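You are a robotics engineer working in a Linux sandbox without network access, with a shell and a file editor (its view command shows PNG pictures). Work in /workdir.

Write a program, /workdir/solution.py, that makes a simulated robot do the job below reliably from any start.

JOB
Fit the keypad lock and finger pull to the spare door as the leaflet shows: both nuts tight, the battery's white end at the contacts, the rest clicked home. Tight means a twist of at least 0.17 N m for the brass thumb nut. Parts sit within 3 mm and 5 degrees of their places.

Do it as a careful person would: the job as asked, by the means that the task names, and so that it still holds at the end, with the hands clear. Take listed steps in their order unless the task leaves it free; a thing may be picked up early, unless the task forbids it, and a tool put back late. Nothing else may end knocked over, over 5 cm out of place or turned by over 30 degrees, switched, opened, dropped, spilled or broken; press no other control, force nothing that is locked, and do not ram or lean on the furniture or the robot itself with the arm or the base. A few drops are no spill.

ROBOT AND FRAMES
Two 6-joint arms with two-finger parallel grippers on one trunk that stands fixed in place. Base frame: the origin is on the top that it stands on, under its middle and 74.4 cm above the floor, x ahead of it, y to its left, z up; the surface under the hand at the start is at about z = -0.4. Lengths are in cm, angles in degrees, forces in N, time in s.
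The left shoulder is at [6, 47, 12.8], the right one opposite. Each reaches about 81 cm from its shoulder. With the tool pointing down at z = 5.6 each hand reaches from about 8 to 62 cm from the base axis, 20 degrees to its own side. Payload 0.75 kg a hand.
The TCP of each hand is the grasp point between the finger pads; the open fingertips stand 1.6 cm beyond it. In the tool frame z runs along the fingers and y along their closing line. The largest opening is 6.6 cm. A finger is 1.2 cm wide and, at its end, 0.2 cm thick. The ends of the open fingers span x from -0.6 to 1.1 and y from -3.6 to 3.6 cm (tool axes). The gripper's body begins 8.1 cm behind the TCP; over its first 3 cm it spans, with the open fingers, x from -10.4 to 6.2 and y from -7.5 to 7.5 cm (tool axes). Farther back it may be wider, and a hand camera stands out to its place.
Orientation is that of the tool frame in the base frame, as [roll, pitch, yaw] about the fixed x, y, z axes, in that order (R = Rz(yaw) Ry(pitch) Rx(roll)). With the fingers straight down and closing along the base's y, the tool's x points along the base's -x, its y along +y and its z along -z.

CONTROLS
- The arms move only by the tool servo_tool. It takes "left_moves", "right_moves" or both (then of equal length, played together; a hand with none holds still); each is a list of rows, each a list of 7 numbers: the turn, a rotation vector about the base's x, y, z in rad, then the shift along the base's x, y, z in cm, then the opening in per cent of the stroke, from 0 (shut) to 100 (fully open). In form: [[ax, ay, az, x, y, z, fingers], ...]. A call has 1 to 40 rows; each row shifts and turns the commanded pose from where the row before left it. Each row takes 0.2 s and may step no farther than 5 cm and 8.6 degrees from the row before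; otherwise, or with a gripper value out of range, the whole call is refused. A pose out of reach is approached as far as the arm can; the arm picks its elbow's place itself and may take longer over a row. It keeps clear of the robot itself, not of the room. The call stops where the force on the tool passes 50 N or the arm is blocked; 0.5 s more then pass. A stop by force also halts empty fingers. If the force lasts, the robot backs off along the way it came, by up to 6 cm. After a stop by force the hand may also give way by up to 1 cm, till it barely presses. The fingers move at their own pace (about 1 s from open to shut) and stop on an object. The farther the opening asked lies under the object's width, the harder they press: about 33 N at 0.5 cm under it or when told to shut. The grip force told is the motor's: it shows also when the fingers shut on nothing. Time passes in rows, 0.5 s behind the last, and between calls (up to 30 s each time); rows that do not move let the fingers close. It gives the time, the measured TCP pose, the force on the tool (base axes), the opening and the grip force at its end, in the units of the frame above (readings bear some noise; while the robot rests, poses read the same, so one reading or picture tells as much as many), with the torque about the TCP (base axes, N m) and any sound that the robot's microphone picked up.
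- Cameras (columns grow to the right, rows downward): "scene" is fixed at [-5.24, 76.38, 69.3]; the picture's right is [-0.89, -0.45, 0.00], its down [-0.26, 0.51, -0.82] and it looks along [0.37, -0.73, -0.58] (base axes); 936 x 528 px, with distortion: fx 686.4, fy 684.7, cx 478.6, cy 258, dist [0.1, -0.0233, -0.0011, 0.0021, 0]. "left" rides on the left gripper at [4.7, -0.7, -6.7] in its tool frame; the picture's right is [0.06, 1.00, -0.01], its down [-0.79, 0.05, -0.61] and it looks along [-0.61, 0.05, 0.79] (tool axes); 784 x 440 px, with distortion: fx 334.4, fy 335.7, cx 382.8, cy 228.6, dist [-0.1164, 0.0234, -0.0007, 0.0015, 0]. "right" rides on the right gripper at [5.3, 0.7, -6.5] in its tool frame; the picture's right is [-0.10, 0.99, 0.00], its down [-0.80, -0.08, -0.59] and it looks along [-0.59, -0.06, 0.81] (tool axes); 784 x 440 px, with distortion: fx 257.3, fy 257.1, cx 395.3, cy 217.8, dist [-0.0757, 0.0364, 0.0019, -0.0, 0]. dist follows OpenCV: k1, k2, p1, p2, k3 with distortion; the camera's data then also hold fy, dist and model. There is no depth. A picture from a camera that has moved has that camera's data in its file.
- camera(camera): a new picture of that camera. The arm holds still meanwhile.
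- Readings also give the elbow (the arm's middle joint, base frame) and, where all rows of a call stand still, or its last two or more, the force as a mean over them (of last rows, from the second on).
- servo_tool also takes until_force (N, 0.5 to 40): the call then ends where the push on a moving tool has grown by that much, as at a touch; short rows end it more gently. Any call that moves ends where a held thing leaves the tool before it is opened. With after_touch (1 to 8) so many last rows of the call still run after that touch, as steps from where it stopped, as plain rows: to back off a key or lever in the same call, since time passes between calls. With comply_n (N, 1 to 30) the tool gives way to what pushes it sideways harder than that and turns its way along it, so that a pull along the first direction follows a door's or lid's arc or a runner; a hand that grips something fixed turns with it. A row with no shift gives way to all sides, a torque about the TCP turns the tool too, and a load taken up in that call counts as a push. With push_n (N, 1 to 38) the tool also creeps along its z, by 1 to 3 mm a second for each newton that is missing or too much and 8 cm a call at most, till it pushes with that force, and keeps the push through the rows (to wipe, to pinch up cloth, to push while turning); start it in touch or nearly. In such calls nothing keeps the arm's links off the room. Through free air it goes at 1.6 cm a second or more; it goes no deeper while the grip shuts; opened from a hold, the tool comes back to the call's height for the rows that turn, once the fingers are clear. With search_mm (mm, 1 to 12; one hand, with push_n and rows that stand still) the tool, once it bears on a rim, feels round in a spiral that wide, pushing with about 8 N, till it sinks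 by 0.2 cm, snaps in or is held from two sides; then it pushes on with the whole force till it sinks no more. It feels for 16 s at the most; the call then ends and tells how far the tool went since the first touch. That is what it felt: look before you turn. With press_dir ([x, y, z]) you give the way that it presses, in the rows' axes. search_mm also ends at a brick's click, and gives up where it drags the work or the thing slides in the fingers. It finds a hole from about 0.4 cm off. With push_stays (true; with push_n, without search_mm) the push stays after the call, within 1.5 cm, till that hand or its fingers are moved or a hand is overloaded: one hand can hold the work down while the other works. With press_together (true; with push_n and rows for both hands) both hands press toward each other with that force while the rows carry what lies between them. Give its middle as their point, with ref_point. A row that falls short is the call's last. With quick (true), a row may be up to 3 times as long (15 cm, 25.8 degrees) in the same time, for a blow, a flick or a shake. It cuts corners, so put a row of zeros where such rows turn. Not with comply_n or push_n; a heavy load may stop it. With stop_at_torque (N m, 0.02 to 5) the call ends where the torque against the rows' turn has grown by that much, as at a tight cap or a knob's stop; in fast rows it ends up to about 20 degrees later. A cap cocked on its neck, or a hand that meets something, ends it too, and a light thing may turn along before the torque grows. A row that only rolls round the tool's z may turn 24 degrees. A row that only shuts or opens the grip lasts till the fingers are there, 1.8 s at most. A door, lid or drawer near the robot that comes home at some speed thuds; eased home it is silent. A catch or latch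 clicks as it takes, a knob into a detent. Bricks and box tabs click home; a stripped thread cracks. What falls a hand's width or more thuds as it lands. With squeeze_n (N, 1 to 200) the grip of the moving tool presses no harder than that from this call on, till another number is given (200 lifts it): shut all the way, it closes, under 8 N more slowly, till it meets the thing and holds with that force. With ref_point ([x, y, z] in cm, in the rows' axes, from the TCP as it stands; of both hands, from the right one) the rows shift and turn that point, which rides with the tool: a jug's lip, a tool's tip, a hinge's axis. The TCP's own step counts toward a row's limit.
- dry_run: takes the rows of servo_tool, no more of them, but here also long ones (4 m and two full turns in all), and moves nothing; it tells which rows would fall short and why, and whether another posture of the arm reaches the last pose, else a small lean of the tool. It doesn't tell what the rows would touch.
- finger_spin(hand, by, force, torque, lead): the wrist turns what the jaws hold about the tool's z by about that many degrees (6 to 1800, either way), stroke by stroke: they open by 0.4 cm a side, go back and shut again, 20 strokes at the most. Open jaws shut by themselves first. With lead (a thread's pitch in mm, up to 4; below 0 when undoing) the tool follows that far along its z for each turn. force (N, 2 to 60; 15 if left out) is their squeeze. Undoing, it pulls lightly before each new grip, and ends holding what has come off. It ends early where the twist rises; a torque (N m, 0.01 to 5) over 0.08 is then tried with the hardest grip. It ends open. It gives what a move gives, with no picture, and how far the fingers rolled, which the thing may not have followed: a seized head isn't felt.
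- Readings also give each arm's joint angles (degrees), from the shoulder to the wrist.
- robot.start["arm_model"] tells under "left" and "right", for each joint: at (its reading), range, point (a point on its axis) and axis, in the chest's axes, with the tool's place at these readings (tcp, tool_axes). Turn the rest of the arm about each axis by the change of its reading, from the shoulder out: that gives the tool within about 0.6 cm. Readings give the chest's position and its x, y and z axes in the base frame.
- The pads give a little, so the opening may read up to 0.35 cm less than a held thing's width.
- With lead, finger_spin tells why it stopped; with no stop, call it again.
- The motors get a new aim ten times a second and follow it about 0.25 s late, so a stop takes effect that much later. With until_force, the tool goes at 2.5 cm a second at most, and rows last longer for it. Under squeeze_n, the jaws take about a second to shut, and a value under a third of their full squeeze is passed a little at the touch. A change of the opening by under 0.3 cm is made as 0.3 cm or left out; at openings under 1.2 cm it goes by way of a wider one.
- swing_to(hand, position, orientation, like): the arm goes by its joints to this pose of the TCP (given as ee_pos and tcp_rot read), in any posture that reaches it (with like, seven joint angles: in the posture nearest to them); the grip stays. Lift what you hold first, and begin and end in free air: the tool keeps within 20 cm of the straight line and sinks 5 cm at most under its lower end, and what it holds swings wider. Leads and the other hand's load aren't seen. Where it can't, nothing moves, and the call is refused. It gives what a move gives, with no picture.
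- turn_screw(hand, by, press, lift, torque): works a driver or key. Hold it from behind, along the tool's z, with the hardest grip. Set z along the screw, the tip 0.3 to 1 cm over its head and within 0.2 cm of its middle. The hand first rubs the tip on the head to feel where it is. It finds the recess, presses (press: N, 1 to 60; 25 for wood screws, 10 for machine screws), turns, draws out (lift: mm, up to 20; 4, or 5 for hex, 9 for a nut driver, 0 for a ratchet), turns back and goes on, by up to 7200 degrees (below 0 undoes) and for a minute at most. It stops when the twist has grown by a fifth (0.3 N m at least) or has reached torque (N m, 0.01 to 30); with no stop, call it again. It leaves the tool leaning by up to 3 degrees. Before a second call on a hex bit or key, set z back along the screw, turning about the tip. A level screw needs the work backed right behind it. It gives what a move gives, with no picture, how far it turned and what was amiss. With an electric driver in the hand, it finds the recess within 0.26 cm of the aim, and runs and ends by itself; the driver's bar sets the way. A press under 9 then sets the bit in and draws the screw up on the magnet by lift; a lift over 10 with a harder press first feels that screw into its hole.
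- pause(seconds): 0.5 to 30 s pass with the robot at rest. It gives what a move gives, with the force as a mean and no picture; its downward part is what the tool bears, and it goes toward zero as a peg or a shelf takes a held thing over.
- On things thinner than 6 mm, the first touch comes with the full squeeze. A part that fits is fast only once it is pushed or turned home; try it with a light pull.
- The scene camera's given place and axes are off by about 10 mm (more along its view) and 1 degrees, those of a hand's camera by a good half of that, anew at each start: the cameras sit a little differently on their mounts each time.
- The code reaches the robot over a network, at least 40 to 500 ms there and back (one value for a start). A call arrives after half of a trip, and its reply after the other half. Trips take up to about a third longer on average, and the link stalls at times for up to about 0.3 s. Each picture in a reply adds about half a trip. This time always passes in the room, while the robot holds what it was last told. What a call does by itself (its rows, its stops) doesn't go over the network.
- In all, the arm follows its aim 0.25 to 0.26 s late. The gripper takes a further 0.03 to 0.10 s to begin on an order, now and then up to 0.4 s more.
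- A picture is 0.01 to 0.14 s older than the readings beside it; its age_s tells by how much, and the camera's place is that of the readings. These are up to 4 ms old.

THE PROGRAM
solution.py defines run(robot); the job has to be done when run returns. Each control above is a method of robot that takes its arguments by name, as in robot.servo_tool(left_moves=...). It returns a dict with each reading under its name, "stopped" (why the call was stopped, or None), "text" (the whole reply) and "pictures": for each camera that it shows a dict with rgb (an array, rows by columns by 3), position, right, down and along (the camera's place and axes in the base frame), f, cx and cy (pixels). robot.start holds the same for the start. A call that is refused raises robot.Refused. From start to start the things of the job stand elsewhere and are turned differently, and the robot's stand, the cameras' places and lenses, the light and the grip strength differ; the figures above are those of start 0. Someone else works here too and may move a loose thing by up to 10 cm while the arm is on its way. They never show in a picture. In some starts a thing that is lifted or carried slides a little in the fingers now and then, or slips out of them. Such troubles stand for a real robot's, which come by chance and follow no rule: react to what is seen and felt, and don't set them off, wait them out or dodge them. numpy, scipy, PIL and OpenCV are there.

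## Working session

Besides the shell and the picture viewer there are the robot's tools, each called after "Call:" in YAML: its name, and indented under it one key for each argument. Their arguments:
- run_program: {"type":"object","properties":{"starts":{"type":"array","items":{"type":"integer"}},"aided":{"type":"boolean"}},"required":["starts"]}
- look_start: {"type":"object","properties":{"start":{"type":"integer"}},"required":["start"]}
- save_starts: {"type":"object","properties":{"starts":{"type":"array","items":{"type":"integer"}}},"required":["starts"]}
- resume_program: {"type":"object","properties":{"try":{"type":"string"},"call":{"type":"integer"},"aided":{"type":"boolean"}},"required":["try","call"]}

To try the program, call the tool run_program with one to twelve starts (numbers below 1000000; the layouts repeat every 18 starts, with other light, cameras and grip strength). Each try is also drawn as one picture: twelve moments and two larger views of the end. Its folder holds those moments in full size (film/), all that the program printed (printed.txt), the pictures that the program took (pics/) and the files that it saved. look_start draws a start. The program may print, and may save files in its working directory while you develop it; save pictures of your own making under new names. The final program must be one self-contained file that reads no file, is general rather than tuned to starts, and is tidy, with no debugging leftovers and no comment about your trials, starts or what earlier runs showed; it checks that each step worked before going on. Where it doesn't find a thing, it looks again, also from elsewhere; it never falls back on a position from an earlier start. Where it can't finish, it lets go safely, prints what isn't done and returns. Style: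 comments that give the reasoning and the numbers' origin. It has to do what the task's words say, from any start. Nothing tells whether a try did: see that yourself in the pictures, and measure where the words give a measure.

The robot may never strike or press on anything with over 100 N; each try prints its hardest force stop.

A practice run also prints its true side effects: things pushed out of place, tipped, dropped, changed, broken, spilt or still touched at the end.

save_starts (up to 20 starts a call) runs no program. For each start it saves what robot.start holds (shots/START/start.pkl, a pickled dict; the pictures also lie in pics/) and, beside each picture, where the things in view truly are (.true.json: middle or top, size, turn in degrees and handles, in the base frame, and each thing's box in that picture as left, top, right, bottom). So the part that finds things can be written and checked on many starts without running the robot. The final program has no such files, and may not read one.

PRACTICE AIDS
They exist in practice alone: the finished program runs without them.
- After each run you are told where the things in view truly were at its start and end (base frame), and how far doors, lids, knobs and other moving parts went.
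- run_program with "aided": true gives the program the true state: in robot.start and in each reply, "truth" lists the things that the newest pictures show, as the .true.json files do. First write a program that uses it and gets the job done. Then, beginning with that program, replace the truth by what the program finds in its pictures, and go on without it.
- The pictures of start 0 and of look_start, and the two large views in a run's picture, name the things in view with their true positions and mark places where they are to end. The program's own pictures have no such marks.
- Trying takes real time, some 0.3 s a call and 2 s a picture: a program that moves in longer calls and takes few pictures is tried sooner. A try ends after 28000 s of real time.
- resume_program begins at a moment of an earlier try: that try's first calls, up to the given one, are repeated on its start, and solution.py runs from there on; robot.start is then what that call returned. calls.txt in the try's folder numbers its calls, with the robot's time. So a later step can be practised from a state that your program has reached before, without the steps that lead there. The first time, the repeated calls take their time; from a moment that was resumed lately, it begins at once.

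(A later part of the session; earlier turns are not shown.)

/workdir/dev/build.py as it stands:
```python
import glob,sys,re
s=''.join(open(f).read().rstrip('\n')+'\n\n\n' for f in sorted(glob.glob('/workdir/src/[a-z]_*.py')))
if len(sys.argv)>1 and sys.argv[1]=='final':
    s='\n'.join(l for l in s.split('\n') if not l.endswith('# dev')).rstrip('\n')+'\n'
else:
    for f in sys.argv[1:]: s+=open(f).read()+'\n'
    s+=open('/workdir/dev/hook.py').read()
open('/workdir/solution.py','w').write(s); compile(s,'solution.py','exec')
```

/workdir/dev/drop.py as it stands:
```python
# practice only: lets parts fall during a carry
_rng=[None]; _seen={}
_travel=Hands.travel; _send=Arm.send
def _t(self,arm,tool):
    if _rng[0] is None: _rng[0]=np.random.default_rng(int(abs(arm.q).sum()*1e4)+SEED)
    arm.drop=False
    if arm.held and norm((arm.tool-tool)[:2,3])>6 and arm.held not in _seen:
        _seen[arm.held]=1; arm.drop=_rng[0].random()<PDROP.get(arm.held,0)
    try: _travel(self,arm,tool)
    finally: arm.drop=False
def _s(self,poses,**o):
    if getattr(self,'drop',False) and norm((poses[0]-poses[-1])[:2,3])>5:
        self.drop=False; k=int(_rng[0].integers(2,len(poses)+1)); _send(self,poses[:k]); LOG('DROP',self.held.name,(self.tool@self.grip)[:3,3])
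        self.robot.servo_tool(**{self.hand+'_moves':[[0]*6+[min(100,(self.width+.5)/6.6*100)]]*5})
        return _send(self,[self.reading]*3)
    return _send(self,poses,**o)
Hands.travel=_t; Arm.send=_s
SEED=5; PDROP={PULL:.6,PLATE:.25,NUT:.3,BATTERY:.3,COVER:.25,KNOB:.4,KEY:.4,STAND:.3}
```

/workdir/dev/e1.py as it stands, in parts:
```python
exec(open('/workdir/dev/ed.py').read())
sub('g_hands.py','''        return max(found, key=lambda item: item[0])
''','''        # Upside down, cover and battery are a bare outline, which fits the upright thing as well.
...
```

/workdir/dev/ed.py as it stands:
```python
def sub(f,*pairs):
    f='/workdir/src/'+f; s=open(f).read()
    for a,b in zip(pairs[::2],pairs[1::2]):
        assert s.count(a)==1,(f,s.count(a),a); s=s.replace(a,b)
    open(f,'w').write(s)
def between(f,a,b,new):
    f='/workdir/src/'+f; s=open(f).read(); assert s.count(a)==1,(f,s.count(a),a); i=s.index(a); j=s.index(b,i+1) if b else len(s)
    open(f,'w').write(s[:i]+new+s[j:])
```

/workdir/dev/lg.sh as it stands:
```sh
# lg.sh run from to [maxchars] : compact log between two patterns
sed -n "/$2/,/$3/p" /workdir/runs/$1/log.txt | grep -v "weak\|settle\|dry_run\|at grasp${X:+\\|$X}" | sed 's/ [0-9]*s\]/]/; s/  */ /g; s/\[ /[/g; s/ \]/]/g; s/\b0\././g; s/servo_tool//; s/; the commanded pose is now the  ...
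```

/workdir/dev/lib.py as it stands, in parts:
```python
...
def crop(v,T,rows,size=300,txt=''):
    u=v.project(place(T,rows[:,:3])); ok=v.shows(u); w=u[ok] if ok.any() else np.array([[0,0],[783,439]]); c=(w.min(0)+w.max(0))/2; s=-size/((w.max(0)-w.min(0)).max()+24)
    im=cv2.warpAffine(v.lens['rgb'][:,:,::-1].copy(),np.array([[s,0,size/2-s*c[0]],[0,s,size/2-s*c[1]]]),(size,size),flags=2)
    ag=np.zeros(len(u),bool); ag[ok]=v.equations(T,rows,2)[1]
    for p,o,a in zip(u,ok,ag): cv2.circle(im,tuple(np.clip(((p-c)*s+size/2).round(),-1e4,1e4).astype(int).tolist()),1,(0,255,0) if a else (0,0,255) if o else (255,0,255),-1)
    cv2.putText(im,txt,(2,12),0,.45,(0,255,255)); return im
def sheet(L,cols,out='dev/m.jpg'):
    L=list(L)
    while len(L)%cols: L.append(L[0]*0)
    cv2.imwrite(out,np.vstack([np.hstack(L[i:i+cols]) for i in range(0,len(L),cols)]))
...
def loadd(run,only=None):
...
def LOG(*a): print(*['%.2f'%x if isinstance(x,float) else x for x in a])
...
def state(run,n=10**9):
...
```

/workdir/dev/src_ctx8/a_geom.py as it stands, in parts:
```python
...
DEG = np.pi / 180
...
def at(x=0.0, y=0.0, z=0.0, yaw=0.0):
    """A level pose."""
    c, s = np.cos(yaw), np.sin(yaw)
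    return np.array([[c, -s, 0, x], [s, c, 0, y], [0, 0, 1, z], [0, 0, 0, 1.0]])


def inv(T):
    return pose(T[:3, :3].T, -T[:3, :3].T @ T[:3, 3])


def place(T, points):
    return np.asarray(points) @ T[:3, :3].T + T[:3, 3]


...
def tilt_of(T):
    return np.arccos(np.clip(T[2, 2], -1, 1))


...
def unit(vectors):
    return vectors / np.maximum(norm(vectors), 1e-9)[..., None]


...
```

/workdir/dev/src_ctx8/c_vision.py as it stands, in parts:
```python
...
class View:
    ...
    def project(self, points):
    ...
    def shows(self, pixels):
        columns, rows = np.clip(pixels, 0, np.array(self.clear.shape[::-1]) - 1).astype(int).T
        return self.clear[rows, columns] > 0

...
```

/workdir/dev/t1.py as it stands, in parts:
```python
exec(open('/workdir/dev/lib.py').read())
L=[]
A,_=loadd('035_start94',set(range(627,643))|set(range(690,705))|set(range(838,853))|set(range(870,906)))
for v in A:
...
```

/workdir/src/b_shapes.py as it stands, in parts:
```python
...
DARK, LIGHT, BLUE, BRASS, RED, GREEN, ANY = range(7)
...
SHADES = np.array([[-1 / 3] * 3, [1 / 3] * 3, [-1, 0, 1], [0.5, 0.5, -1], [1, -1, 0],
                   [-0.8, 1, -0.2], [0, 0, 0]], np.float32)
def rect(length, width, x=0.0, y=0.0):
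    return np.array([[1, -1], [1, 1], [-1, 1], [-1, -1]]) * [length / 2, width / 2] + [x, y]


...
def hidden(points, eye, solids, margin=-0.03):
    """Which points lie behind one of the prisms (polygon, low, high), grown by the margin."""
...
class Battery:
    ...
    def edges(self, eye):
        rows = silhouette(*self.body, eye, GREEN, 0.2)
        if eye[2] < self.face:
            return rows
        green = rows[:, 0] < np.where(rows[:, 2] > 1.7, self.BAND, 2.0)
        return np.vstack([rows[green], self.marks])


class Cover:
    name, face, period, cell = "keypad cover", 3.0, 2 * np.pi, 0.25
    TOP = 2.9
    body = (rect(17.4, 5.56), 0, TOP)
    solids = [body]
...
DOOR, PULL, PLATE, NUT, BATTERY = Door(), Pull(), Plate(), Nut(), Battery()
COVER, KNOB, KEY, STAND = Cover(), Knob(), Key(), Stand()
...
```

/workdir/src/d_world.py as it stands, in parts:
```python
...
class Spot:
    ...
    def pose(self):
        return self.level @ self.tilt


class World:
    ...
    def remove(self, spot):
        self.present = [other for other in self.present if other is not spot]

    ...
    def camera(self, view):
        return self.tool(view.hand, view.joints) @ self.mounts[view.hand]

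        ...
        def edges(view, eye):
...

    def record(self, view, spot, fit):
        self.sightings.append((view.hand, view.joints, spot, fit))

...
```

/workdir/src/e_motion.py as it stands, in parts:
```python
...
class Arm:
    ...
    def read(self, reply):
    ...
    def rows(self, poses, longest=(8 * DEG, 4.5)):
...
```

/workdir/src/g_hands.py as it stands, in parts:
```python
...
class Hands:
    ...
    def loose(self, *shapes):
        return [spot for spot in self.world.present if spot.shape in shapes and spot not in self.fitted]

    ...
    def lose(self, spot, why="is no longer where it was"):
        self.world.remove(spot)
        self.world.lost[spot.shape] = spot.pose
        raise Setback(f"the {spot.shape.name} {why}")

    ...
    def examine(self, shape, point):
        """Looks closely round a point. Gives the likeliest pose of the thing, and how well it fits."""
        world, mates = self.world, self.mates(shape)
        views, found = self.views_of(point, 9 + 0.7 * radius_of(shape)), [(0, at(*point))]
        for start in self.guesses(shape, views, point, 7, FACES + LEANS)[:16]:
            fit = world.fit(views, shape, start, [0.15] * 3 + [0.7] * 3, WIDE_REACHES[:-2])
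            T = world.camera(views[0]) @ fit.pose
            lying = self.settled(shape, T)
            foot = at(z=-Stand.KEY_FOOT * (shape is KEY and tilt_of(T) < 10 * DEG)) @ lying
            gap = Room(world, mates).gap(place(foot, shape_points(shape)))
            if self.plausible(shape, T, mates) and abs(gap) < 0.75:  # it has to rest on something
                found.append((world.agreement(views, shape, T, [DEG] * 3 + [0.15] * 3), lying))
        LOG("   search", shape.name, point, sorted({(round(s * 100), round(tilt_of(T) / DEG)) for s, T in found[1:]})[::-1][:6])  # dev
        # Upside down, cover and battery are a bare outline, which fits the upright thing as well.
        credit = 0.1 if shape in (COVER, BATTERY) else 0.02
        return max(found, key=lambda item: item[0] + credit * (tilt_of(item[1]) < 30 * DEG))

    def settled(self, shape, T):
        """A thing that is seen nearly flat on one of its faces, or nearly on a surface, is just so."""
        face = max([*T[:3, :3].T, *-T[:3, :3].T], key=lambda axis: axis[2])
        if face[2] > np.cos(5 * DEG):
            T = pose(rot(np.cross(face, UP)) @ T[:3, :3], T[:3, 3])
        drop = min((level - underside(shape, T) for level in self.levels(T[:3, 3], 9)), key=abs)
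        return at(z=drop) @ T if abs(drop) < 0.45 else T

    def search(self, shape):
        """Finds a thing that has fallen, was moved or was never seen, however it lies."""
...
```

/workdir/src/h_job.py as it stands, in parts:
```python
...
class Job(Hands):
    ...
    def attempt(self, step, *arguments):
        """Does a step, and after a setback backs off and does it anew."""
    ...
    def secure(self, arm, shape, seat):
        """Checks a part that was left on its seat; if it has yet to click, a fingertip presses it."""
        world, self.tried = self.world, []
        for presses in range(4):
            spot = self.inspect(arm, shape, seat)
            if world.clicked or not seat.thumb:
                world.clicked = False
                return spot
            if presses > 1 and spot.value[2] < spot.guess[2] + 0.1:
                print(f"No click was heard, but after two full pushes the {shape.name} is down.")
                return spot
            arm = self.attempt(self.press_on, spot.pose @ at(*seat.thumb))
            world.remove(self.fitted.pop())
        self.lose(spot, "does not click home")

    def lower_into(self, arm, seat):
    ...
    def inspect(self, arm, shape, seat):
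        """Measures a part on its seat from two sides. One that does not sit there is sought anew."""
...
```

```bash
cd /workdir && python - <<'EOF'
exec(open('dev/ed.py').read())
sub('b_shapes.py','''        return np.vstack([rows[green], self.marks])
''','''        return np.vstack([rows[green], self.marks])

    def green_toward(self, points, eye):
        """Which of the lines of sight through these points meet its green."""
        beyond, band = 2 * points - eye, (rect(1.15, 2.6, 1.475), 1.7, 1.8)
        return hidden(beyond, eye, self.solids) & ~(hidden(beyond, eye, [band]) & (eye[2] > self.face))
''')
sub('d_world.py','''    def record(self, view, spot, fit):''','''    def turned_by_colour(self, views, T):
        """The battery's outline is alike whichever way up it lies; where its green shows is not."""
        around = place(T, np.mgrid[-4:4.1:0.4, -2:2.1:0.4, -0.5:2.4:0.7].reshape(3, -1).T)
        sights, seen = [], []
        for view in views:
            pixels = view.project(place(inv(self.camera(view)), around))
            shown = view.shows(pixels)
            colours = view.image[tuple(pixels[shown].round().astype(int).T[::-1])]
            seen += list(colours @ SHADES[GREEN] / (colours.sum(1) + 0.2))
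            sights.append((around[shown], self.camera(view)[:3, 3]))

        def match(T):
            green = np.hstack([BATTERY.green_toward(place(inv(T), points), place(inv(T), eye))
                               for points, eye in sights])
            return unit(green - green.mean()) @ unit(seen - np.mean(seen))

        flips = [pose(np.diag([x, y, x * y]), 0) for x in (1, -1) for y in (1, -1)]
        poses = [T @ at(shift - 0.175, 0, 0.875) @ flip @ at(0.175, 0, -0.875)
                 for flip in flips for shift in (0, -1.15, 1.15)]  # the band's length
        LOG("   colours", np.array([match(T) for T in poses]))  # dev
        return max(poses, key=match)

    def record(self, view, spot, fit):''')
EOF
cat > dev/t2.py <<'EOF'
exec(open('/workdir/dev/lib.py').read())
import re
from multiprocessing import Pool
def one(a):
    run,n=a; J=state(run,n); W=J.world; A,_=loadd(run,set(range(n-24,n+1))); A=[v for v in A if 'camera' in v.d][-3:]
    W.camera=lambda v:v.d['camera']
    for s in J.loose(BATTERY): W.remove(s)
    p=np.array(re.search(rf'\[{n} \d+s\] +search battery \[([^\]]*)',open(f'/workdir/runs/{run}/log.txt').read())[1].split(),float)
    out=[]; globals()['LOG']=lambda *a: out.append(a[-1]); J.views_of=lambda *a:A
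    s,T=J.examine(BATTERY,p); U=W.turned_by_colour(A,T)
    ims=[crop(v,inv(W.camera(v))@U,BATTERY.edges(place(inv(U),W.camera(v)[:3,3])),110,'') for v in A]
    return f'{run} {n} {s:.2f} {tilt_of(T)/DEG:.0f}>{tilt_of(U)/DEG:.0f} {(out[-1]*100).astype(int)}',ims
C=[('025_start23',3571),('029_start35',1387),('029_start39',642),('035_start84',837),('035_start94',704),('035_start94',758),('035_start94',886),('035_start94',1083),('035_start95',699),('035_start95',751),('035_start98',811),('038_start101',771)]
C=[c for c in C if re.search(rf'\[{c[1]} \d+s\] +search battery',open(f'/workdir/runs/{c[0]}/log.txt').read())]
def safe(a):
    try: return one(a)
    except Exception as e: return f'{a} {e!r}',[]
R=Pool(6).map(safe,C)
for r,_ in R: print(r)
sheet(sum([i for _,i in R],[]),9)
EOF
python dev/t2.py
```

```text
025_start23 3571 0.78 90>90 [89 62 57 84 61 53 85 64 54 86 65 55]
029_start35 1387 0.82 0>0 [83 43 40 71 65 31 71 65 31 48 76 11]
029_start39 642 0.91 0>0 [70 34 32 57 49 27 57 49 27 43 58 15]
035_start84 837 0.89 0>0 [79 51 37 66 68 24 66 68 24 50 69  8]
035_start94 704 0.69 90>90 [86 65 53 90 64 57 85 68 52 86 65 53]
035_start94 758 0.73 90>90 [86 65 54 90 64 57 85 67 52 86 65 54]
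035_start94 886 0.92 180>180 [90 50 57 76 35 64 78 65 44 90 50 57]
035_start94 1083 0.62 0>180 [77 43 67 90 61 56 90 61 56 75 73 38]
035_start95 699 0.91 90>90 [92 59 64 85 51 69 86 63 56 92 59 64]
035_start95 751 0.96 0>0 [76 54 29 62 65 17 62 65 17 47 63  7]
035_start98 811 0.89 16>16 [84 52 44 69 71 32 69 71 32 51 73 17]
038_start101 771 0.93 0>0 [87 54 44 72 73 32 72 73 32 50 78 13]
```

View /workdir/dev/m.jpg

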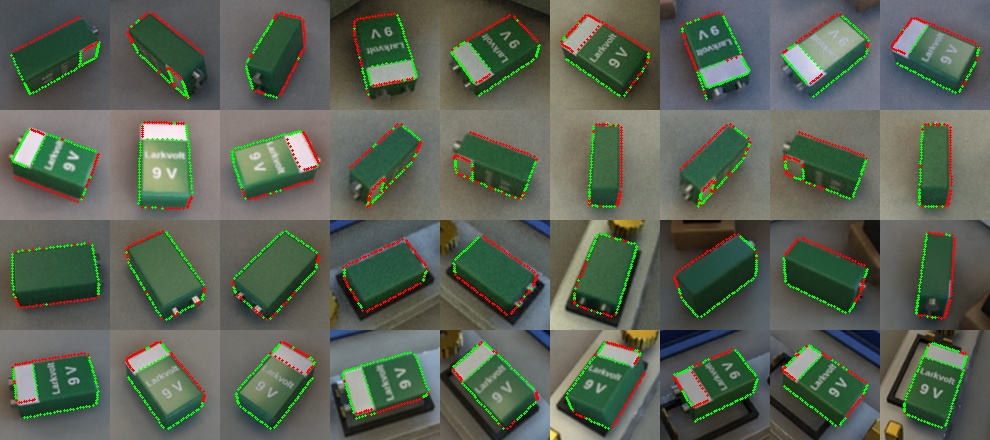

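```bash
cd /workdir && python - <<'EOF'
exec(open('dev/ed.py').read())
between('g_hands.py','''        # Upside down, cover and battery are''','''    def settled''','''        # Upside down, the cover is a bare outline, which fits the upright one as well.
        credit = 0.1 if shape is COVER else 0.02
        share, T = max(found, key=lambda item: item[0] + credit * (tilt_of(item[1]) < 30 * DEG))
        return share, world.turned_by_colour(views, T) if shape is BATTERY and share else T

''')
between('h_job.py','''        for presses in range(4):''','''            arm = self.attempt(self.press_on''','''        for presses_left in (3, 2, 1, 0):
            spot = self.inspect(arm, shape, seat)
            if world.clicked or not seat.thumb:
                world.clicked = False
                return spot
            if not presses_left:
                self.lose(self.fitted.pop(), "does not click home")
''')
sub('h_job.py','''            world.remove(self.fitted.pop())
        self.lose(spot, "does not click home")
''','''            world.remove(self.fitted.pop())
''')
EOF
grep -n "def secure" -A16 src/h_job.py; python - <<'EOF'
import glob,re,collections,numpy as np
o=collections.defaultdict(list)
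for f in glob.glob('/workdir/runs/03*/log.txt'):
    n=None;k=0
    for l in open(f):
        if '== ' in l: n=l.split('== ')[1].strip();k=0
        m=re.search(r'pushed \[([^\]]*)\] snap',l)
        if m: o[n,min(k,1)].append(float(m[1].split()[2]))
        if 'pushed' in l:k+=1
for k,v in o.items(): print(k,len(v),np.percentile(v,[0,50,90,100]).round())
EOF
```

```text
197:    def secure(self, arm, shape, seat):
198-        """Checks a part that was left on its seat; if it has yet to click, a fingertip presses it."""
199-        world, self.tried = self.world, []
200-        for presses_left in (3, 2, 1, 0):
201-            spot = self.inspect(arm, shape, seat)
202-            if world.clicked or not seat.thumb:
203-                world.clicked = False
204-                return spot
205-            if not presses_left:
206-                self.lose(self.fitted.pop(), "does not click home")
207-            arm = self.attempt(self.press_on, spot.pose @ at(*seat.thumb))
208-            world.remove(self.fitted.pop())
209-
210-    def lower_into(self, arm, seat):
211-        """Lowers the held part lightly, time and again, until it passes the mouth of its seat."""
212-        def offset():
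213-            return (inv(seat.pose) @ arm.tool @ arm.grip)[:3, 3]
('finger pull', 0) 48 [11. 25. 31. 37.]
('battery', 0) 37 [ 8. 18. 29. 42.]
('keypad cover', 0) 44 [10. 19. 28. 33.]
('knob', 0) 39 [10. 25. 29. 32.]
('key', 0) 41 [ 6. 12. 15. 28.]
('knob', 1) 6 [24. 28. 33. 33.]
('battery', 1) 4 [15. 19. 20. 20.]
```

```bash
cd /workdir && sed -i 's/^SEED=5; PDROP=.*/SEED=11; PDROP={PULL:.3,PLATE:.2,NUT:.3,BATTERY:.9,COVER:.2,KNOB:.25,KEY:.25,STAND:.2}/' dev/drop.py && python dev/build.py dev/drop.py
```

```text
(no output)
```

Call:
run_program:
  starts: [99,100,101,102,103,104,105,107,94,95]
  aided: true

```text
start 99: the program ran to its end; ended at 1705 s after 1004 calls; force stops 0; side effects: none; picture: runs/039_start99/film.png
truly, at the start (base frame, cm): lock plate middle [36.9, 7.3, 2.2], turned 155.0 degrees; blue finger pull middle [40.6, -43.1, 1.0], turned 153.0 degrees; brass thumb nut middle [58.1, 14.5, 0.7], turned -59.0 degrees; brass thumb nut middle [9.2, -26.3, 0.7], turned 114.0 degrees; green block battery middle [29.3, -29.1, 0.9], turned -30.0 degrees; keypad cover middle [27.9, 27.4, 1.5], turned -103.0 degrees; silver lock knob middle [19.2, -46.7, 1.2], turned 23.0 degrees; red master key middle [29.1, -40.3, 2.6], turned 121.0 degrees; key stand middle [29.1, -40.3, 0.9], turned -61.0 degrees; keypad lock leaflet middle [72.0, 7.3, 12.6], turned -99.0 degrees
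truly, at the end (base frame, cm): lock plate middle [39.1, 2.5, 6.0], turned -98.0 degrees; blue finger pull middle [37.9, -4.9, 3.3], turned 82.0 degrees; keypad cover middle [39.1, 2.5, 5.6], turned -98.0 degrees; silver lock knob middle [35.7, 3.0, 8.5], turned 81.0 degrees; red master key middle [35.7, 3.0, 10.6], turned -99.0 degrees; key stand middle [28.6, -40.6, 0.9], turned -61.0 degrees
Trying again: the thumb nut did not come tight.
Trying again: the battery has slipped.
The lock and the pull are fitted.

start 100: the program ran to its end; ended at 6016 s after 2807 calls; force stops 0; side effects: none; picture: runs/039_start100/film.png
truly, at the start (base frame, cm): lock plate middle [27.5, 20.3, 1.5], turned -132.0 degrees; blue finger pull middle [39.8, -27.7, 0.3], turned 129.0 degrees; brass thumb nut middle [15.1, -14.8, 0.0], turned 157.0 degrees; brass thumb nut middle [27.2, -29.5, 0.0], turned -110.0 degrees; green block battery middle [42.1, 18.5, 0.2], turned 0.0 degrees; keypad cover middle [24.7, 33.6, 0.8], turned 79.0 degrees; silver lock knob middle [16.2, -0.2, 0.5], turned 119.0 degrees; red master key middle [34.1, -38.6, 1.9], turned 107.0 degrees; keypad lock leaflet middle [62.2, 19.4, 12.5], turned -72.0 degrees; key stand middle [34.1, -38.6, 0.2], turned -73.0 degrees
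truly, at the end (base frame, cm): lock plate middle [36.7, 8.3, 5.3], turned -87.0 degrees; blue finger pull middle [37.0, 0.7, 2.6], turned 93.0 degrees; brass thumb nut middle [30.1, 7.9, 4.8], turned 175.0 degrees; brass thumb nut middle [43.3, 8.6, 4.8], turned -117.0 degrees; green block battery middle [38.5, 8.4, 5.0], turned -86.0 degrees; keypad cover middle [8.5, 4.6, 0.8], turned -163.0 degrees; silver lock knob middle [16.2, -0.2, 0.5], turned 119.0 degrees; red master key middle [34.1, -38.6, 1.9], turned 107.0 degrees; key stand middle [34.1, -38.6, 0.2], turned -73.0 degrees
Trying again: the battery has slipped.
Trying again: the keypad cover has slipped.
Trying again: the keypad cover could not be brought within reach.
Trying again: the keypad cover is not under the hand.
Trying again: the keypad cover is no longer where it was.
Trying again: the keypad cover was missed by the fingers.
Trying again: the keypad cover was missed by the fingers.
Trying again: the keypad cover could not be brought within reach.
Trying again: the keypad cover was missed by the fingers.
Trying again: the keypad cover could not be brought within reach.
Trying again: the keypad cover was missed by the fingers.
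Trying again: the keypad cover cannot be got from where it lies.
Trying again: the keypad cover cannot be got from where it lies.
Stopping: the keypad cover cannot be got from where it lies.
Not done: keypad cover, knob, key, key stand back in its place.

start 101: the program ran to its end; ended at 1793 s after 1066 calls; force stops 0; side effects: none; picture: runs/039_start101/film.png
truly, at the start (base frame, cm): lock plate middle [27.4, 23.8, 1.9], turned -117.0 degrees; blue finger pull middle [30.9, -26.3, 0.7], turned -53.0 degrees; brass thumb nut middle [21.8, -34.9, 0.4], turned -30.0 degrees; brass thumb nut middle [16.8, -36.7, 0.4], turned 158.0 degrees; green block battery middle [47.9, 22.1, 0.6], turned 99.0 degrees; keypad cover middle [42.6, 31.4, 1.3], turned -105.0 degrees; silver lock knob middle [10.3, -17.2, 1.0], turned -107.0 degrees; red master key middle [35.3, -39.4, 2.4], turned 109.0 degrees; key stand middle [35.3, -39.4, 0.6], turned -65.0 degrees; keypad lock leaflet middle [68.0, 24.0, 12.4], turned -91.0 degrees
truly, at the end (base frame, cm): lock plate middle [37.0, 8.1, 5.7], turned -89.0 degrees; blue finger pull middle [37.0, 0.7, 3.0], turned -89.0 degrees; keypad cover middle [37.0, 8.1, 5.4], turned -90.0 degrees; silver lock knob middle [33.6, 8.1, 8.2], turned -90.0 degrees; red master key middle [33.6, 8.1, 10.3], turned 90.0 degrees; key stand middle [35.4, -39.4, 0.6], turned -65.0 degrees
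Trying again: the battery has slipped.
The lock and the pull are fitted.

start 102: the program ran to its end; ended at 1930 s after 1104 calls; force stops 0; side effects: none; picture: runs/039_start102/film.png
truly, at the start (base frame, cm): lock plate middle [33.6, 28.5, 1.4], turned 11.0 degrees; blue finger pull middle [51.1, -24.3, 0.2], turned 56.0 degrees; brass thumb nut middle [9.7, -13.9, -0.1], turned 50.0 degrees; brass thumb nut middle [35.7, -26.8, -0.1], turned 147.0 degrees; green block battery middle [33.9, -16.7, 0.1], turned -23.0 degrees; keypad cover middle [40.5, 51.6, 0.7], turned -62.0 degrees; silver lock knob middle [45.8, 32.6, 0.4], turned 163.0 degrees; red master key middle [23.4, -32.1, 1.8], turned 132.0 degrees; keypad lock leaflet middle [65.5, 16.6, 13.4], turned -87.0 degrees; key stand middle [23.4, -32.1, 0.1], turned -48.0 degrees
truly, at the end (base frame, cm): lock plate middle [36.1, 17.6, 5.2], turned -85.0 degrees; blue finger pull middle [36.7, 10.2, 2.5], turned -85.0 degrees; keypad cover middle [36.1, 17.6, 4.8], turned -85.0 degrees; silver lock knob middle [32.7, 17.3, 7.7], turned 95.0 degrees; red master key middle [32.7, 17.4, 9.8], turned 94.0 degrees; key stand middle [23.4, -32.1, 0.1], turned -48.0 degrees
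Trying again: the battery has slipped.
Trying again: the key stand has slipped.
The lock and the pull are fitted.

start 103: the program ran to its end; ended at 4100 s after 2264 calls; force stops 0; side effects: none; picture: runs/039_start103/film.png
truly, at the start (base frame, cm): lock plate middle [35.0, 24.1, 1.6], turned 22.0 degrees; blue finger pull middle [40.4, -38.3, 0.4], turned 22.0 degrees; brass thumb nut middle [20.2, -19.4, 0.1], turned 154.0 degrees; brass thumb nut middle [35.5, -31.2, 0.1], turned 25.0 degrees; green block battery middle [36.3, -22.7, 0.2], turned 166.0 degrees; keypad cover middle [43.1, 44.0, 0.9], turned -147.0 degrees; silver lock knob middle [53.6, 23.2, 0.6], turned -125.0 degrees; red master key middle [26.8, -40.6, 2.0], turned 72.0 degrees; key stand middle [26.8, -40.6, 0.3], turned -108.0 degrees
truly, at the end (base frame, cm): lock plate middle [41.2, 10.6, 5.4], turned -97.0 degrees; blue finger pull middle [40.2, 3.0, 2.7], turned 83.0 degrees; keypad cover middle [41.2, 10.6, 5.0], turned -98.0 degrees; silver lock knob middle [37.8, 11.0, 7.8], turned -98.0 degrees; red master key middle [37.9, 11.0, 9.9], turned 83.0 degrees; key stand middle [27.0, -40.6, 0.3], turned -108.0 degrees
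Trying again: the finger pull has slipped.
Trying again: the lock plate has slipped.
Trying again: the thumb nut has slipped.
Trying again: the battery has slipped.
Trying again: the keypad cover has slipped.
Trying again: the keypad cover has slipped.
Trying again: the keypad cover could not be brought within reach.
The lock and the pull are fitted.

start 104: the program ran to its end; ended at 1784 s after 1088 calls; force stops 0; side effects: none; picture: runs/039_start104/film.png
truly, at the start (base frame, cm): lock plate middle [37.9, 25.7, 2.1], turned 152.0 degrees; blue finger pull middle [37.7, -27.4, 0.9], turned -32.0 degrees; brass thumb nut middle [29.7, -38.5, 0.6], turned -154.0 degrees; brass thumb nut middle [16.1, -27.0, 0.6], turned 180.0 degrees; green block battery middle [26.6, -26.9, 0.8], turned -171.0 degrees; keypad cover middle [17.0, 33.3, 1.5], turned 95.0 degrees; silver lock knob middle [47.5, 25.4, 1.2], turned -78.0 degrees; red master key middle [42.8, -40.7, 2.6], turned 46.0 degrees; key stand middle [42.8, -40.7, 0.8], turned -134.0 degrees; keypad lock leaflet middle [69.3, 18.9, 13.7], turned -91.0 degrees
truly, at the end (base frame, cm): lock plate middle [37.7, 14.0, 5.9], turned -92.0 degrees; blue finger pull middle [37.5, 6.6, 3.2], turned 88.0 degrees; keypad cover middle [37.7, 14.0, 5.6], turned -92.0 degrees; silver lock knob middle [34.3, 14.2, 8.4], turned -93.0 degrees; red master key middle [34.4, 14.2, 10.5], turned 87.0 degrees; key stand middle [42.9, -40.7, 0.8], turned -133.0 degrees
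Trying again: the lock plate has slipped.
The lock and the pull are fitted.

start 105: the program ran to its end; ended at 1886 s after 1149 calls; force stops 0; side effects: none; picture: runs/039_start105/film.png
truly, at the start (base frame, cm): lock plate middle [45.9, 44.1, 1.5], turned 177.0 degrees; blue finger pull middle [35.6, -27.7, 0.3], turned 76.0 degrees; brass thumb nut middle [13.7, -16.3, 0.0], turned 178.0 degrees; brass thumb nut middle [48.4, 27.4, 0.0], turned 25.0 degrees; green block battery middle [33.7, -36.6, 0.2], turned -154.0 degrees; keypad cover middle [36.8, 17.3, 0.9], turned -90.0 degrees; silver lock knob middle [38.5, -40.3, 0.6], turned 146.0 degrees; red master key middle [44.2, -44.2, 2.0], turned 120.0 degrees; key stand middle [44.2, -44.2, 0.2], turned -60.0 degrees; keypad lock leaflet middle [67.3, 9.9, 12.7], turned -89.0 degrees
truly, at the end (base frame, cm): lock plate middle [38.1, 7.8, 5.3], turned -91.0 degrees; blue finger pull middle [37.9, 0.2, 2.6], turned 89.0 degrees; keypad cover middle [38.1, 7.8, 5.0], turned -91.0 degrees; silver lock knob middle [34.7, 7.8, 7.8], turned -92.0 degrees; red master key middle [34.7, 7.8, 9.9], turned 88.0 degrees; key stand middle [44.3, -44.1, 0.2], turned -60.0 degrees
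Trying again: the battery has slipped.
Trying again: the key stand has slipped.
The lock and the pull are fitted.

start 107: the program ran to its end; ended at 2570 s after 1300 calls; force stops 0; side effects: none; picture: runs/039_start107/film.png
truly, at the start (base frame, cm): lock plate middle [20.5, 22.0, 2.2], turned -85.0 degrees; blue finger pull middle [49.2, -24.0, 1.0], turned 83.0 degrees; brass thumb nut middle [28.1, -29.1, 0.7], turned 39.0 degrees; brass thumb nut middle [21.4, -27.1, 0.7], turned -126.0 degrees; green block battery middle [33.3, 18.6, 0.9], turned -2.0 degrees; keypad cover middle [15.8, 35.2, 1.5], turned -63.0 degrees; silver lock knob middle [32.8, -25.0, 1.2], turned 148.0 degrees; red master key middle [41.8, -42.1, 2.6], turned 110.0 degrees; keypad lock leaflet middle [59.5, 28.0, 13.0], turned -75.0 degrees; key stand middle [41.8, -42.1, 0.9], turned -70.0 degrees
truly, at the end (base frame, cm): lock plate middle [31.2, 9.6, 6.0], turned -76.0 degrees; blue finger pull middle [32.9, 2.2, 3.3], turned -76.0 degrees; keypad cover middle [31.2, 9.6, 5.6], turned -76.0 degrees; silver lock knob middle [27.9, 8.8, 8.4], turned 104.0 degrees; red master key middle [27.9, 8.8, 10.6], turned 103.0 degrees; key stand middle [41.7, -42.1, 0.9], turned -70.0 degrees; keypad lock leaflet middle [59.5, 28.0, 13.0], turned -75.0 degrees
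Trying again: the finger pull does not go into its seat.
Trying again: the lock plate is not under the hand.
Trying again: the thumb nut has slipped.
Trying again: the battery has slipped.
The lock and the pull are fitted.

start 94: the program ran to its end; ended at 3618 s after 2019 calls; force stops 0; side effects: none; picture: runs/039_start94/film.png
truly, at the start (base frame, cm): lock plate middle [3.3, 30.0, 1.3], turned 71.0 degrees; blue finger pull middle [33.8, -32.7, 0.1], turned -142.0 degrees; brass thumb nut middle [16.9, -26.1, -0.2], turned -14.0 degrees; brass thumb nut middle [33.4, -18.4, -0.2], turned -9.0 degrees; green block battery middle [42.5, 33.7, -0.1], turned -15.0 degrees; keypad cover middle [31.4, 49.0, 0.6], turned 30.0 degrees; silver lock knob middle [12.1, -12.8, 0.3], turned -113.0 degrees; red master key middle [20.8, -31.8, 1.7], turned 97.0 degrees; key stand middle [20.8, -31.8, 0.0], turned -83.0 degrees; keypad lock leaflet middle [60.2, 32.0, 11.8], turned -87.0 degrees
truly, at the end (base frame, cm): lock plate middle [30.1, 14.6, 5.1], turned -84.0 degrees; blue finger pull middle [30.9, 7.1, 2.4], turned -84.0 degrees; keypad cover middle [30.1, 14.6, 4.7], turned -84.0 degrees; silver lock knob middle [26.7, 14.2, 7.5], turned -85.0 degrees; red master key middle [26.4, 13.8, 9.1], turned -16.0 degrees; keypad lock leaflet middle [60.2, 32.0, 11.8], turned -87.0 degrees
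Trying again: the lock plate has slipped.
Trying again: the battery has slipped.
Trying again: the key has slipped.
Trying again: the key was missed by the fingers.
While backing off, the left hand is held down.
Trying again: the key cannot be got from where it lies.
Trying again: the key cannot be got from where it lies.
Trying again: the key is no longer where it was.
Trying again: the key is no longer where it was.
Trying again: the key is no longer where it was.
Trying again: the key is not under the hand.
Trying again: the key is not under the hand.
Trying again: the key could not be brought within reach.
Trying again: the key is not under the hand.
Trying again: the fingers did not get round the key.
Stopping: the fingers did not get round the key.
Not done: key, key stand back in its place.

start 95: the program ran to its end; ended at 2241 s after 1163 calls; force stops 0; side effects: none; picture: runs/039_start95/film.png
truly, at the start (base frame, cm): lock plate middle [30.2, 33.4, 1.4], turned -141.0 degrees; blue finger pull middle [48.2, -17.2, 0.2], turned -115.0 degrees; brass thumb nut middle [17.9, -18.0, -0.1], turned 38.0 degrees; brass thumb nut middle [16.9, -8.5, -0.1], turned -40.0 degrees; green block battery middle [46.6, 35.1, 0.1], turned 117.0 degrees; keypad cover middle [30.0, 50.5, 0.8], turned 80.0 degrees; silver lock knob middle [37.5, -32.7, 0.5], turned -139.0 degrees; red master key middle [31.4, -27.0, 1.9], turned 102.0 degrees; key stand middle [31.4, -27.0, 0.1], turned -78.0 degrees; keypad lock leaflet middle [64.3, 29.7, 13.3], turned -85.0 degrees
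truly, at the end (base frame, cm): lock plate middle [36.4, 18.4, 5.2], turned -85.0 degrees; blue finger pull middle [37.0, 10.9, 2.5], turned 95.0 degrees; keypad cover middle [36.4, 18.4, 4.9], turned -85.0 degrees; silver lock knob middle [33.0, 18.1, 7.7], turned -86.0 degrees; red master key middle [33.0, 18.1, 9.8], turned 94.0 degrees; key stand middle [31.6, -26.9, 0.1], turned -78.0 degrees; keypad lock leaflet middle [64.3, 29.7, 13.3], turned -85.0 degrees
Trying again: the battery has slipped.
The lock and the pull are fitted.
```

```bash
cd /workdir; X="grip\|hover\|settle\|weak\|shut\|again" W=130 bash dev/lg.sh 039_start107 "== finger" "== lock" 2400; echo; grep "stroke\|twist\|!!\|seated thumb" runs/039_start99/log.txt | sed 's/ [0-9]*s\]/]/; s/  */ /g; s/\b0\././g' | cut -c1-140 | head -24
```

```text
[63] == finger pull
[64] fetch finger pull right True [49.25 -24.25 .09] [.15 . 2.68] r[. . .]
[69] fetch finger pull right True [49.3 -24.02 .09] [.15 . 2.68] r[. . .]
[107] above [-.05 -.05] [. .01 2.08] r[.1 -.2 .2] [-3.22 -4.75 .23]
[113] down [.04 .09 1.34] r[.4 -.4 .2] [2.29 6.62 10.5] truth-est [.03 -.05 -.15] yaw -.1 tilt 1
[119] above [-.04 -.07] [-.08 -.1 1.83] r[-.3 .2 -.2] [-1.73 -2.29 .49]
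[125] down [.01 .03 1.32] r[. . -.1] [1.86 6.73 10.51] truth-est [.04 -.08 -.13] yaw .2 tilt 0
[131] above [.07 -.08] [.04 -.18 1.86] r[-.2 .2 .1] [-2. -2.76 .49]
[136] down [.12 -.06 1.46] r[.1 -.1 .1] [2.14 6.78 10.15] truth-est [.01 -.03 -.17] yaw .0 tilt 0
[144] above [-.2 -.09] [-.21 -.17 1.93] r[.1 .1 .2] [-4.58 -8.13 -.71]
[152] down [-.03 .09 1.29] r[.7 .1 .2] [1.99 6.54 11.32] truth-est [-.01 -.13 -.1] yaw -.1 tilt 1
[164] above [-.08 .03] [-.08 .09 1.95] r[. -. .] [-1.05 -.46 1.7]
[170] down [-.06 .07 1.21] r[.1 .3 .1] [2.01 5.73 10.92] truth-est [.01 -.02 -.02] yaw .0 tilt 0
[176] above [-.07 -.21] [-.02 -.21 1.93] r[-. -. -.] [.67 1.64 1.93]
[183] down [.04 -.16 1.44] r[. .1 .1] [1.45 3.08 12.95] truth-est [-.04 -.02 -.05] yaw .0 tilt 0
[189] above [-.07 -.08] [-.03 -.1 2.2] r[.2 -.1 .1] [.21 1.28 2.05]
[195] down [.08 .07 1.24] r[.6 -. .] [2.06 6.02 11.29] truth-est [-.12 -.14 -.07] yaw .1 tilt 1
[201] above [.18 -.09] [.19 -.04 2.16] r[.5 .1 -.1] [.8 1.82 2.24]
[213] down [.52 .14 .76] r[1.1 -8.9 -.2] [.5 3.43 14.26] truth-est [-.14 -.12 -.89] yaw .4 tilt 9
[221] above [-.34 -.09] [-.27 -.06 2.22] r[.4 -.3 -.1] [-1.11 -.78 1.28]
[228] down [-.1 .09 1.19] r[.7 .4 .2] [4.45 8.73 10.79] truth-est [-.05 -.11 -.19] yaw -.1 tilt 1
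[230] !! the finger pull does not go into its seat
[234] == finger pull
[243] above [.05 .05] [.04 .03 2.19] r[-.5 -.2 -.1] [-.01 1.01 2.17]
[250] down [.05 -.01 1.22] r[-.6 .1 .2] [-.49 2.76 12.48] truth-est [-.02 -.07 -.15] yaw -.1 tilt 1
[258] above [.01 .04] [.05 -.02 2.07] r[-.1 -.1 .1] [-.15 -.01 1.75]
[264] down [.04 .02 1.24] r[-.1 . .2] [.51 4.84 11.] truth-est [-.04 .06 -.17] yaw -.1 tilt 0
[272] above [.14 .02] [.13 .06 1.85] r[. -.2 .1] [-3.02 -4.79 .27]
[279] down [.04 -.02 1.22] r[-.2 .1 .2] [.87 4.13 10.8] truth-est [-.04 .02 -.15] yaw -.1 tilt 0
[285] above [-.1 .03] [-.11 .02 1.95] r[-. -.4 .1] [-1.1 -1.14 1.06]
[295] down [-.04 -.09 .71] r[.1 6.5 -.1] [-2.78 -1.01 9.73] truth-est [-.19 -.06 -.62] yaw .2 tilt
[248] seated thumb nut .88 [-.1 .1 -.18 . ] truth-est [ .39 -.35 .37] yaw -.0 tilt 0
[260] stroke 0 [-.04 -.21 .48] r[ .4 .1 37.9] [-1.9 . .4] 2.37 .07
[288] stroke 7 [-.18 -.32 .11] r[ .3 .1 37.5] [ 5.6 -11.7 .5] 2.42 .14
[305] twist [-.02 .02 .01 .01 .03 .03 .04 .02 .05 .03 .04 .02 .07 .05] .06 .60
[321] stroke 12 [-.18 -.32 .06] r[ .5 .2 37.7] [ 1.5 -5.3 -.6] 2.42 .10
[369] stroke 24 [-.1 -.25 -.15] r[ .4 .4 37.7] [-1.4 -.8 -1.5] 2.42 .11
[389] stroke 29 [ .5 .2 -.01] r[-.6 2. 37.3] [-2. 1.5 2.8] 2.35 .29
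[397] twist [-.02 .31 .31 .36 .38] .07 .15
[464] seated thumb nut .97 [-.05 . -.04 -. ] truth-est [ .41 -.26 .2 ] yaw -.0 tilt 0
[472] stroke 0 [-.23 -.18 -.23] r[ 1.7 -.3 37.9] [ 9.8 -12.2 7.2] 2.37 .12
[488] stroke 4 [-.19 -.12 -.05] r[ 1.7 -.2 37.5] [-5.9 5.4 -.3] 2.37 .15
[505] twist [-.04 .04 .05 -.03 .02 .06 .05 .06 .03 .01 -.03 .07 .03 .09] .07 .60
[533] stroke 12 [-.1 -.09 .16] r[ 1.3 .4 37.5] [-6.5 6.1 -.1] 2.42 .12
[581] stroke 24 [.28 .19 .02] r[ .5 1. 37.4] [-10.9 14.9 -.4] 2.37 .11
[615] stroke 33 [ 1.44 -.04 -.46] r[-1.1 5.4 -3.2] [ 4.3 -7. 6.2] .35 .03
[618] stroke 34 [ 1.48 -.02 -.46] r[-1.4 6.2 -5.3] [-1.57 1.35 4.95] .00 .02
[621] stroke 35 [ 1.32 -.18 -.59] r[-1.2 6.2 -4.4] [-6.19 6.3 1.42] .00 -.01
[624] stroke 36 [ 1.47 -.2 -.36] r[-1.3 6.3 -1.9] [-7.1 5.95 3.06] .00 .07
[627] stroke 37 [ .84 -.21 .35] r[-.9 5.3 -.4] [-2.46 .98 -.59] 2.02 -.05
[631] !! the thumb nut did not come tight
[643] stroke 0 [.06 .03 .2 ] r[ .9 .6 37.5] [-5.7 6.1 . ] 2.42 .12
[654] stroke 3 [.41 .25 .05] r[-.6 2.4 37.4] [-9.5 11.1 . ] 2.32 .18
[665] twist [.03 .08 .11 .23 .2 .26 .27 .31] .08 .39
[697] !! the battery has slipped
```

```bash
cd /workdir && X="grip\|hover\|settle\|weak" W=125 bash dev/lg.sh 039_start100 "== keypad" "zzz" 3300
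```

```text
[778] == keypad cover
[779] fetch keypad cover left True [25. 33.5 -.77] [-.15 . 2.78] r[. . 180.]
[783] again keypad cover [(234, .94), (234, .94), (145, .77), (142, .69)]
[791] shut 5.52 [-.05 -. .01] r[.1 .3 .] [-.03 -1.35 4.81]
[796] DROP keypad cover [37.1 9.86 10.17]
[799] SLIP keypad cover 5.52 .00 [37.14 9.84 10.16]
[799] !! the keypad cover has slipped
[802] == keypad cover
[810] seated keypad cover .38 [. . . .] truth-est [-2.49 12.99 -4.04] yaw -176.0 tilt 180
[822] search keypad cover [36.99 8.11 4.04] [(69, 180), (47, 90), (46, 180), (39, 56), (37, 56), (35, 23)]
[834] search keypad cover [34.33 15.25 1.32] [(84, 180), (41, 0), (36, 96), (31, 180), (30, 100), (27, 97)]
[834] found [34.85 21. 2.06] truth-est [-.35 .1 -2.76] yaw .4 tilt 180
[835] fetch keypad cover left False [34.85 21. 2.06] [-.15 -. -.08] r[. -180. .]
[839] again keypad cover [(100, .78), (100, .78), (104, .81), (100, .78)]
[840] fetch keypad cover left False [35.09 21.06 1.93] [.15 -. -.08] r[180. . -.]
[844] again keypad cover [(117, .91), (117, .91), (123, .96), (69, .61)]
[845] fetch keypad cover left False [35.02 21.01 1.98] [-.15 -. -.08] r[. -180. .]
[849] again keypad cover [(113, .88), (112, .88), (114, .89), (72, .63)]
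[865] shut 5.52 [.02 .05 .08] r[. -.2 .6] [-.93 -.57 2.17]
[877] put [-.37 -.44 -.26] r[.3 -1.2 .6] 109.77 [7. -9.5 11.1]
[896] search keypad cover [28.74 -1.45 3.11] [(99, 180), (67, 174), (67, 90), (56, 0), (52, 99), (51, 99)]
[909] search keypad cover [23.14 -5.38 5.89] [(92, 180), (54, 108), (49, 0), (45, 34), (42, 6), (35, 90)]
[909] found [23.17 -5.3 5.9] truth-est [-.27 -. -2.8] yaw 179.9 tilt 180
[910] fetch keypad cover right False [23.17 -5.3 5.9] [-.15 -. -.08] r[-. 180. -.]
[914] again keypad cover [(123, .96), (123, .96), (116, .97), (86, .74)]
[923] shut 5.52 [.12 -.04 .15] r[.3 . .] [-.88 -1.54 1.46]
[939] put [-.26 .15 .4] r[-.2 .5 -.2] 117.18 [-1.3 .6 11.3]
[943] >  {} right hand out of reach, approached as far as the arm can: row 4 (row 4: joint 5 at its end (1 is at the shoulder
[944] >  {} right hand out of reach, approached as far as the arm can: row 3 (row 3: joint 5 at its end (1 is at the shoulder
[957] search keypad cover [28.31 -3.67 3.06] [(97, 180), (69, 174), (54, 97), (52, 0), (49, 0), (47, 180)]
[957] found [25.08 -3.55 5.92] truth-est [-.18 .05 -2.82] yaw .2 tilt 180
[958] fetch keypad cover left False [25.08 -3.55 5.92] [-.15 -. -.08] r[. -180. .]
[963] again keypad cover [(104, .81), (103, .8), (95, .83), (103, .8)]
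[979] shut 5.52 [.19 -.03 .36] r[.3 .4 -.1] [-2.52 4.95 .94]
[993] put [-.3 .19 -.16] r[-.5 -.5 .5] 109.57 [-4.9 4.7 7.3]
[1012] search keypad cover [32.75 -8.75 3.06] [(80, 180), (48, 103), (47, 103), (45, 0), (40, 68), (38, 27)]
[1024] search keypad cover [25.99 -12.62 5.91] [(92, 180), (65, 87), (46, 62), (44, 0), (43, 71), (40, 12)]
[1024] found [26.09 -12.6 5.91] truth-est [-.19 .1 -2.81] yaw -179.5 tilt 180
[1025] fetch keypad cover right False [26.09 -12.6 5.91] [-.15 . -.08] r[-. 180. .]
[1029] again keypad cover [(122, .95), (122, .95), (121, .95), (84, .74)]
[1040] shut 5.52 [.02 -.09 -.05] r[.1 .2 -.1] [-1.39 -1.42 2.7]
[1055] put [-.33 -.05 -.17] r[.3 -.9 -.2] 109.18 [-1.9 -2.5 9.4]
[1071] search keypad cover [28.28 -.88 3.07] [(95, 180), (77, 15), (70, 110), (66, 110), (60, 107)
```

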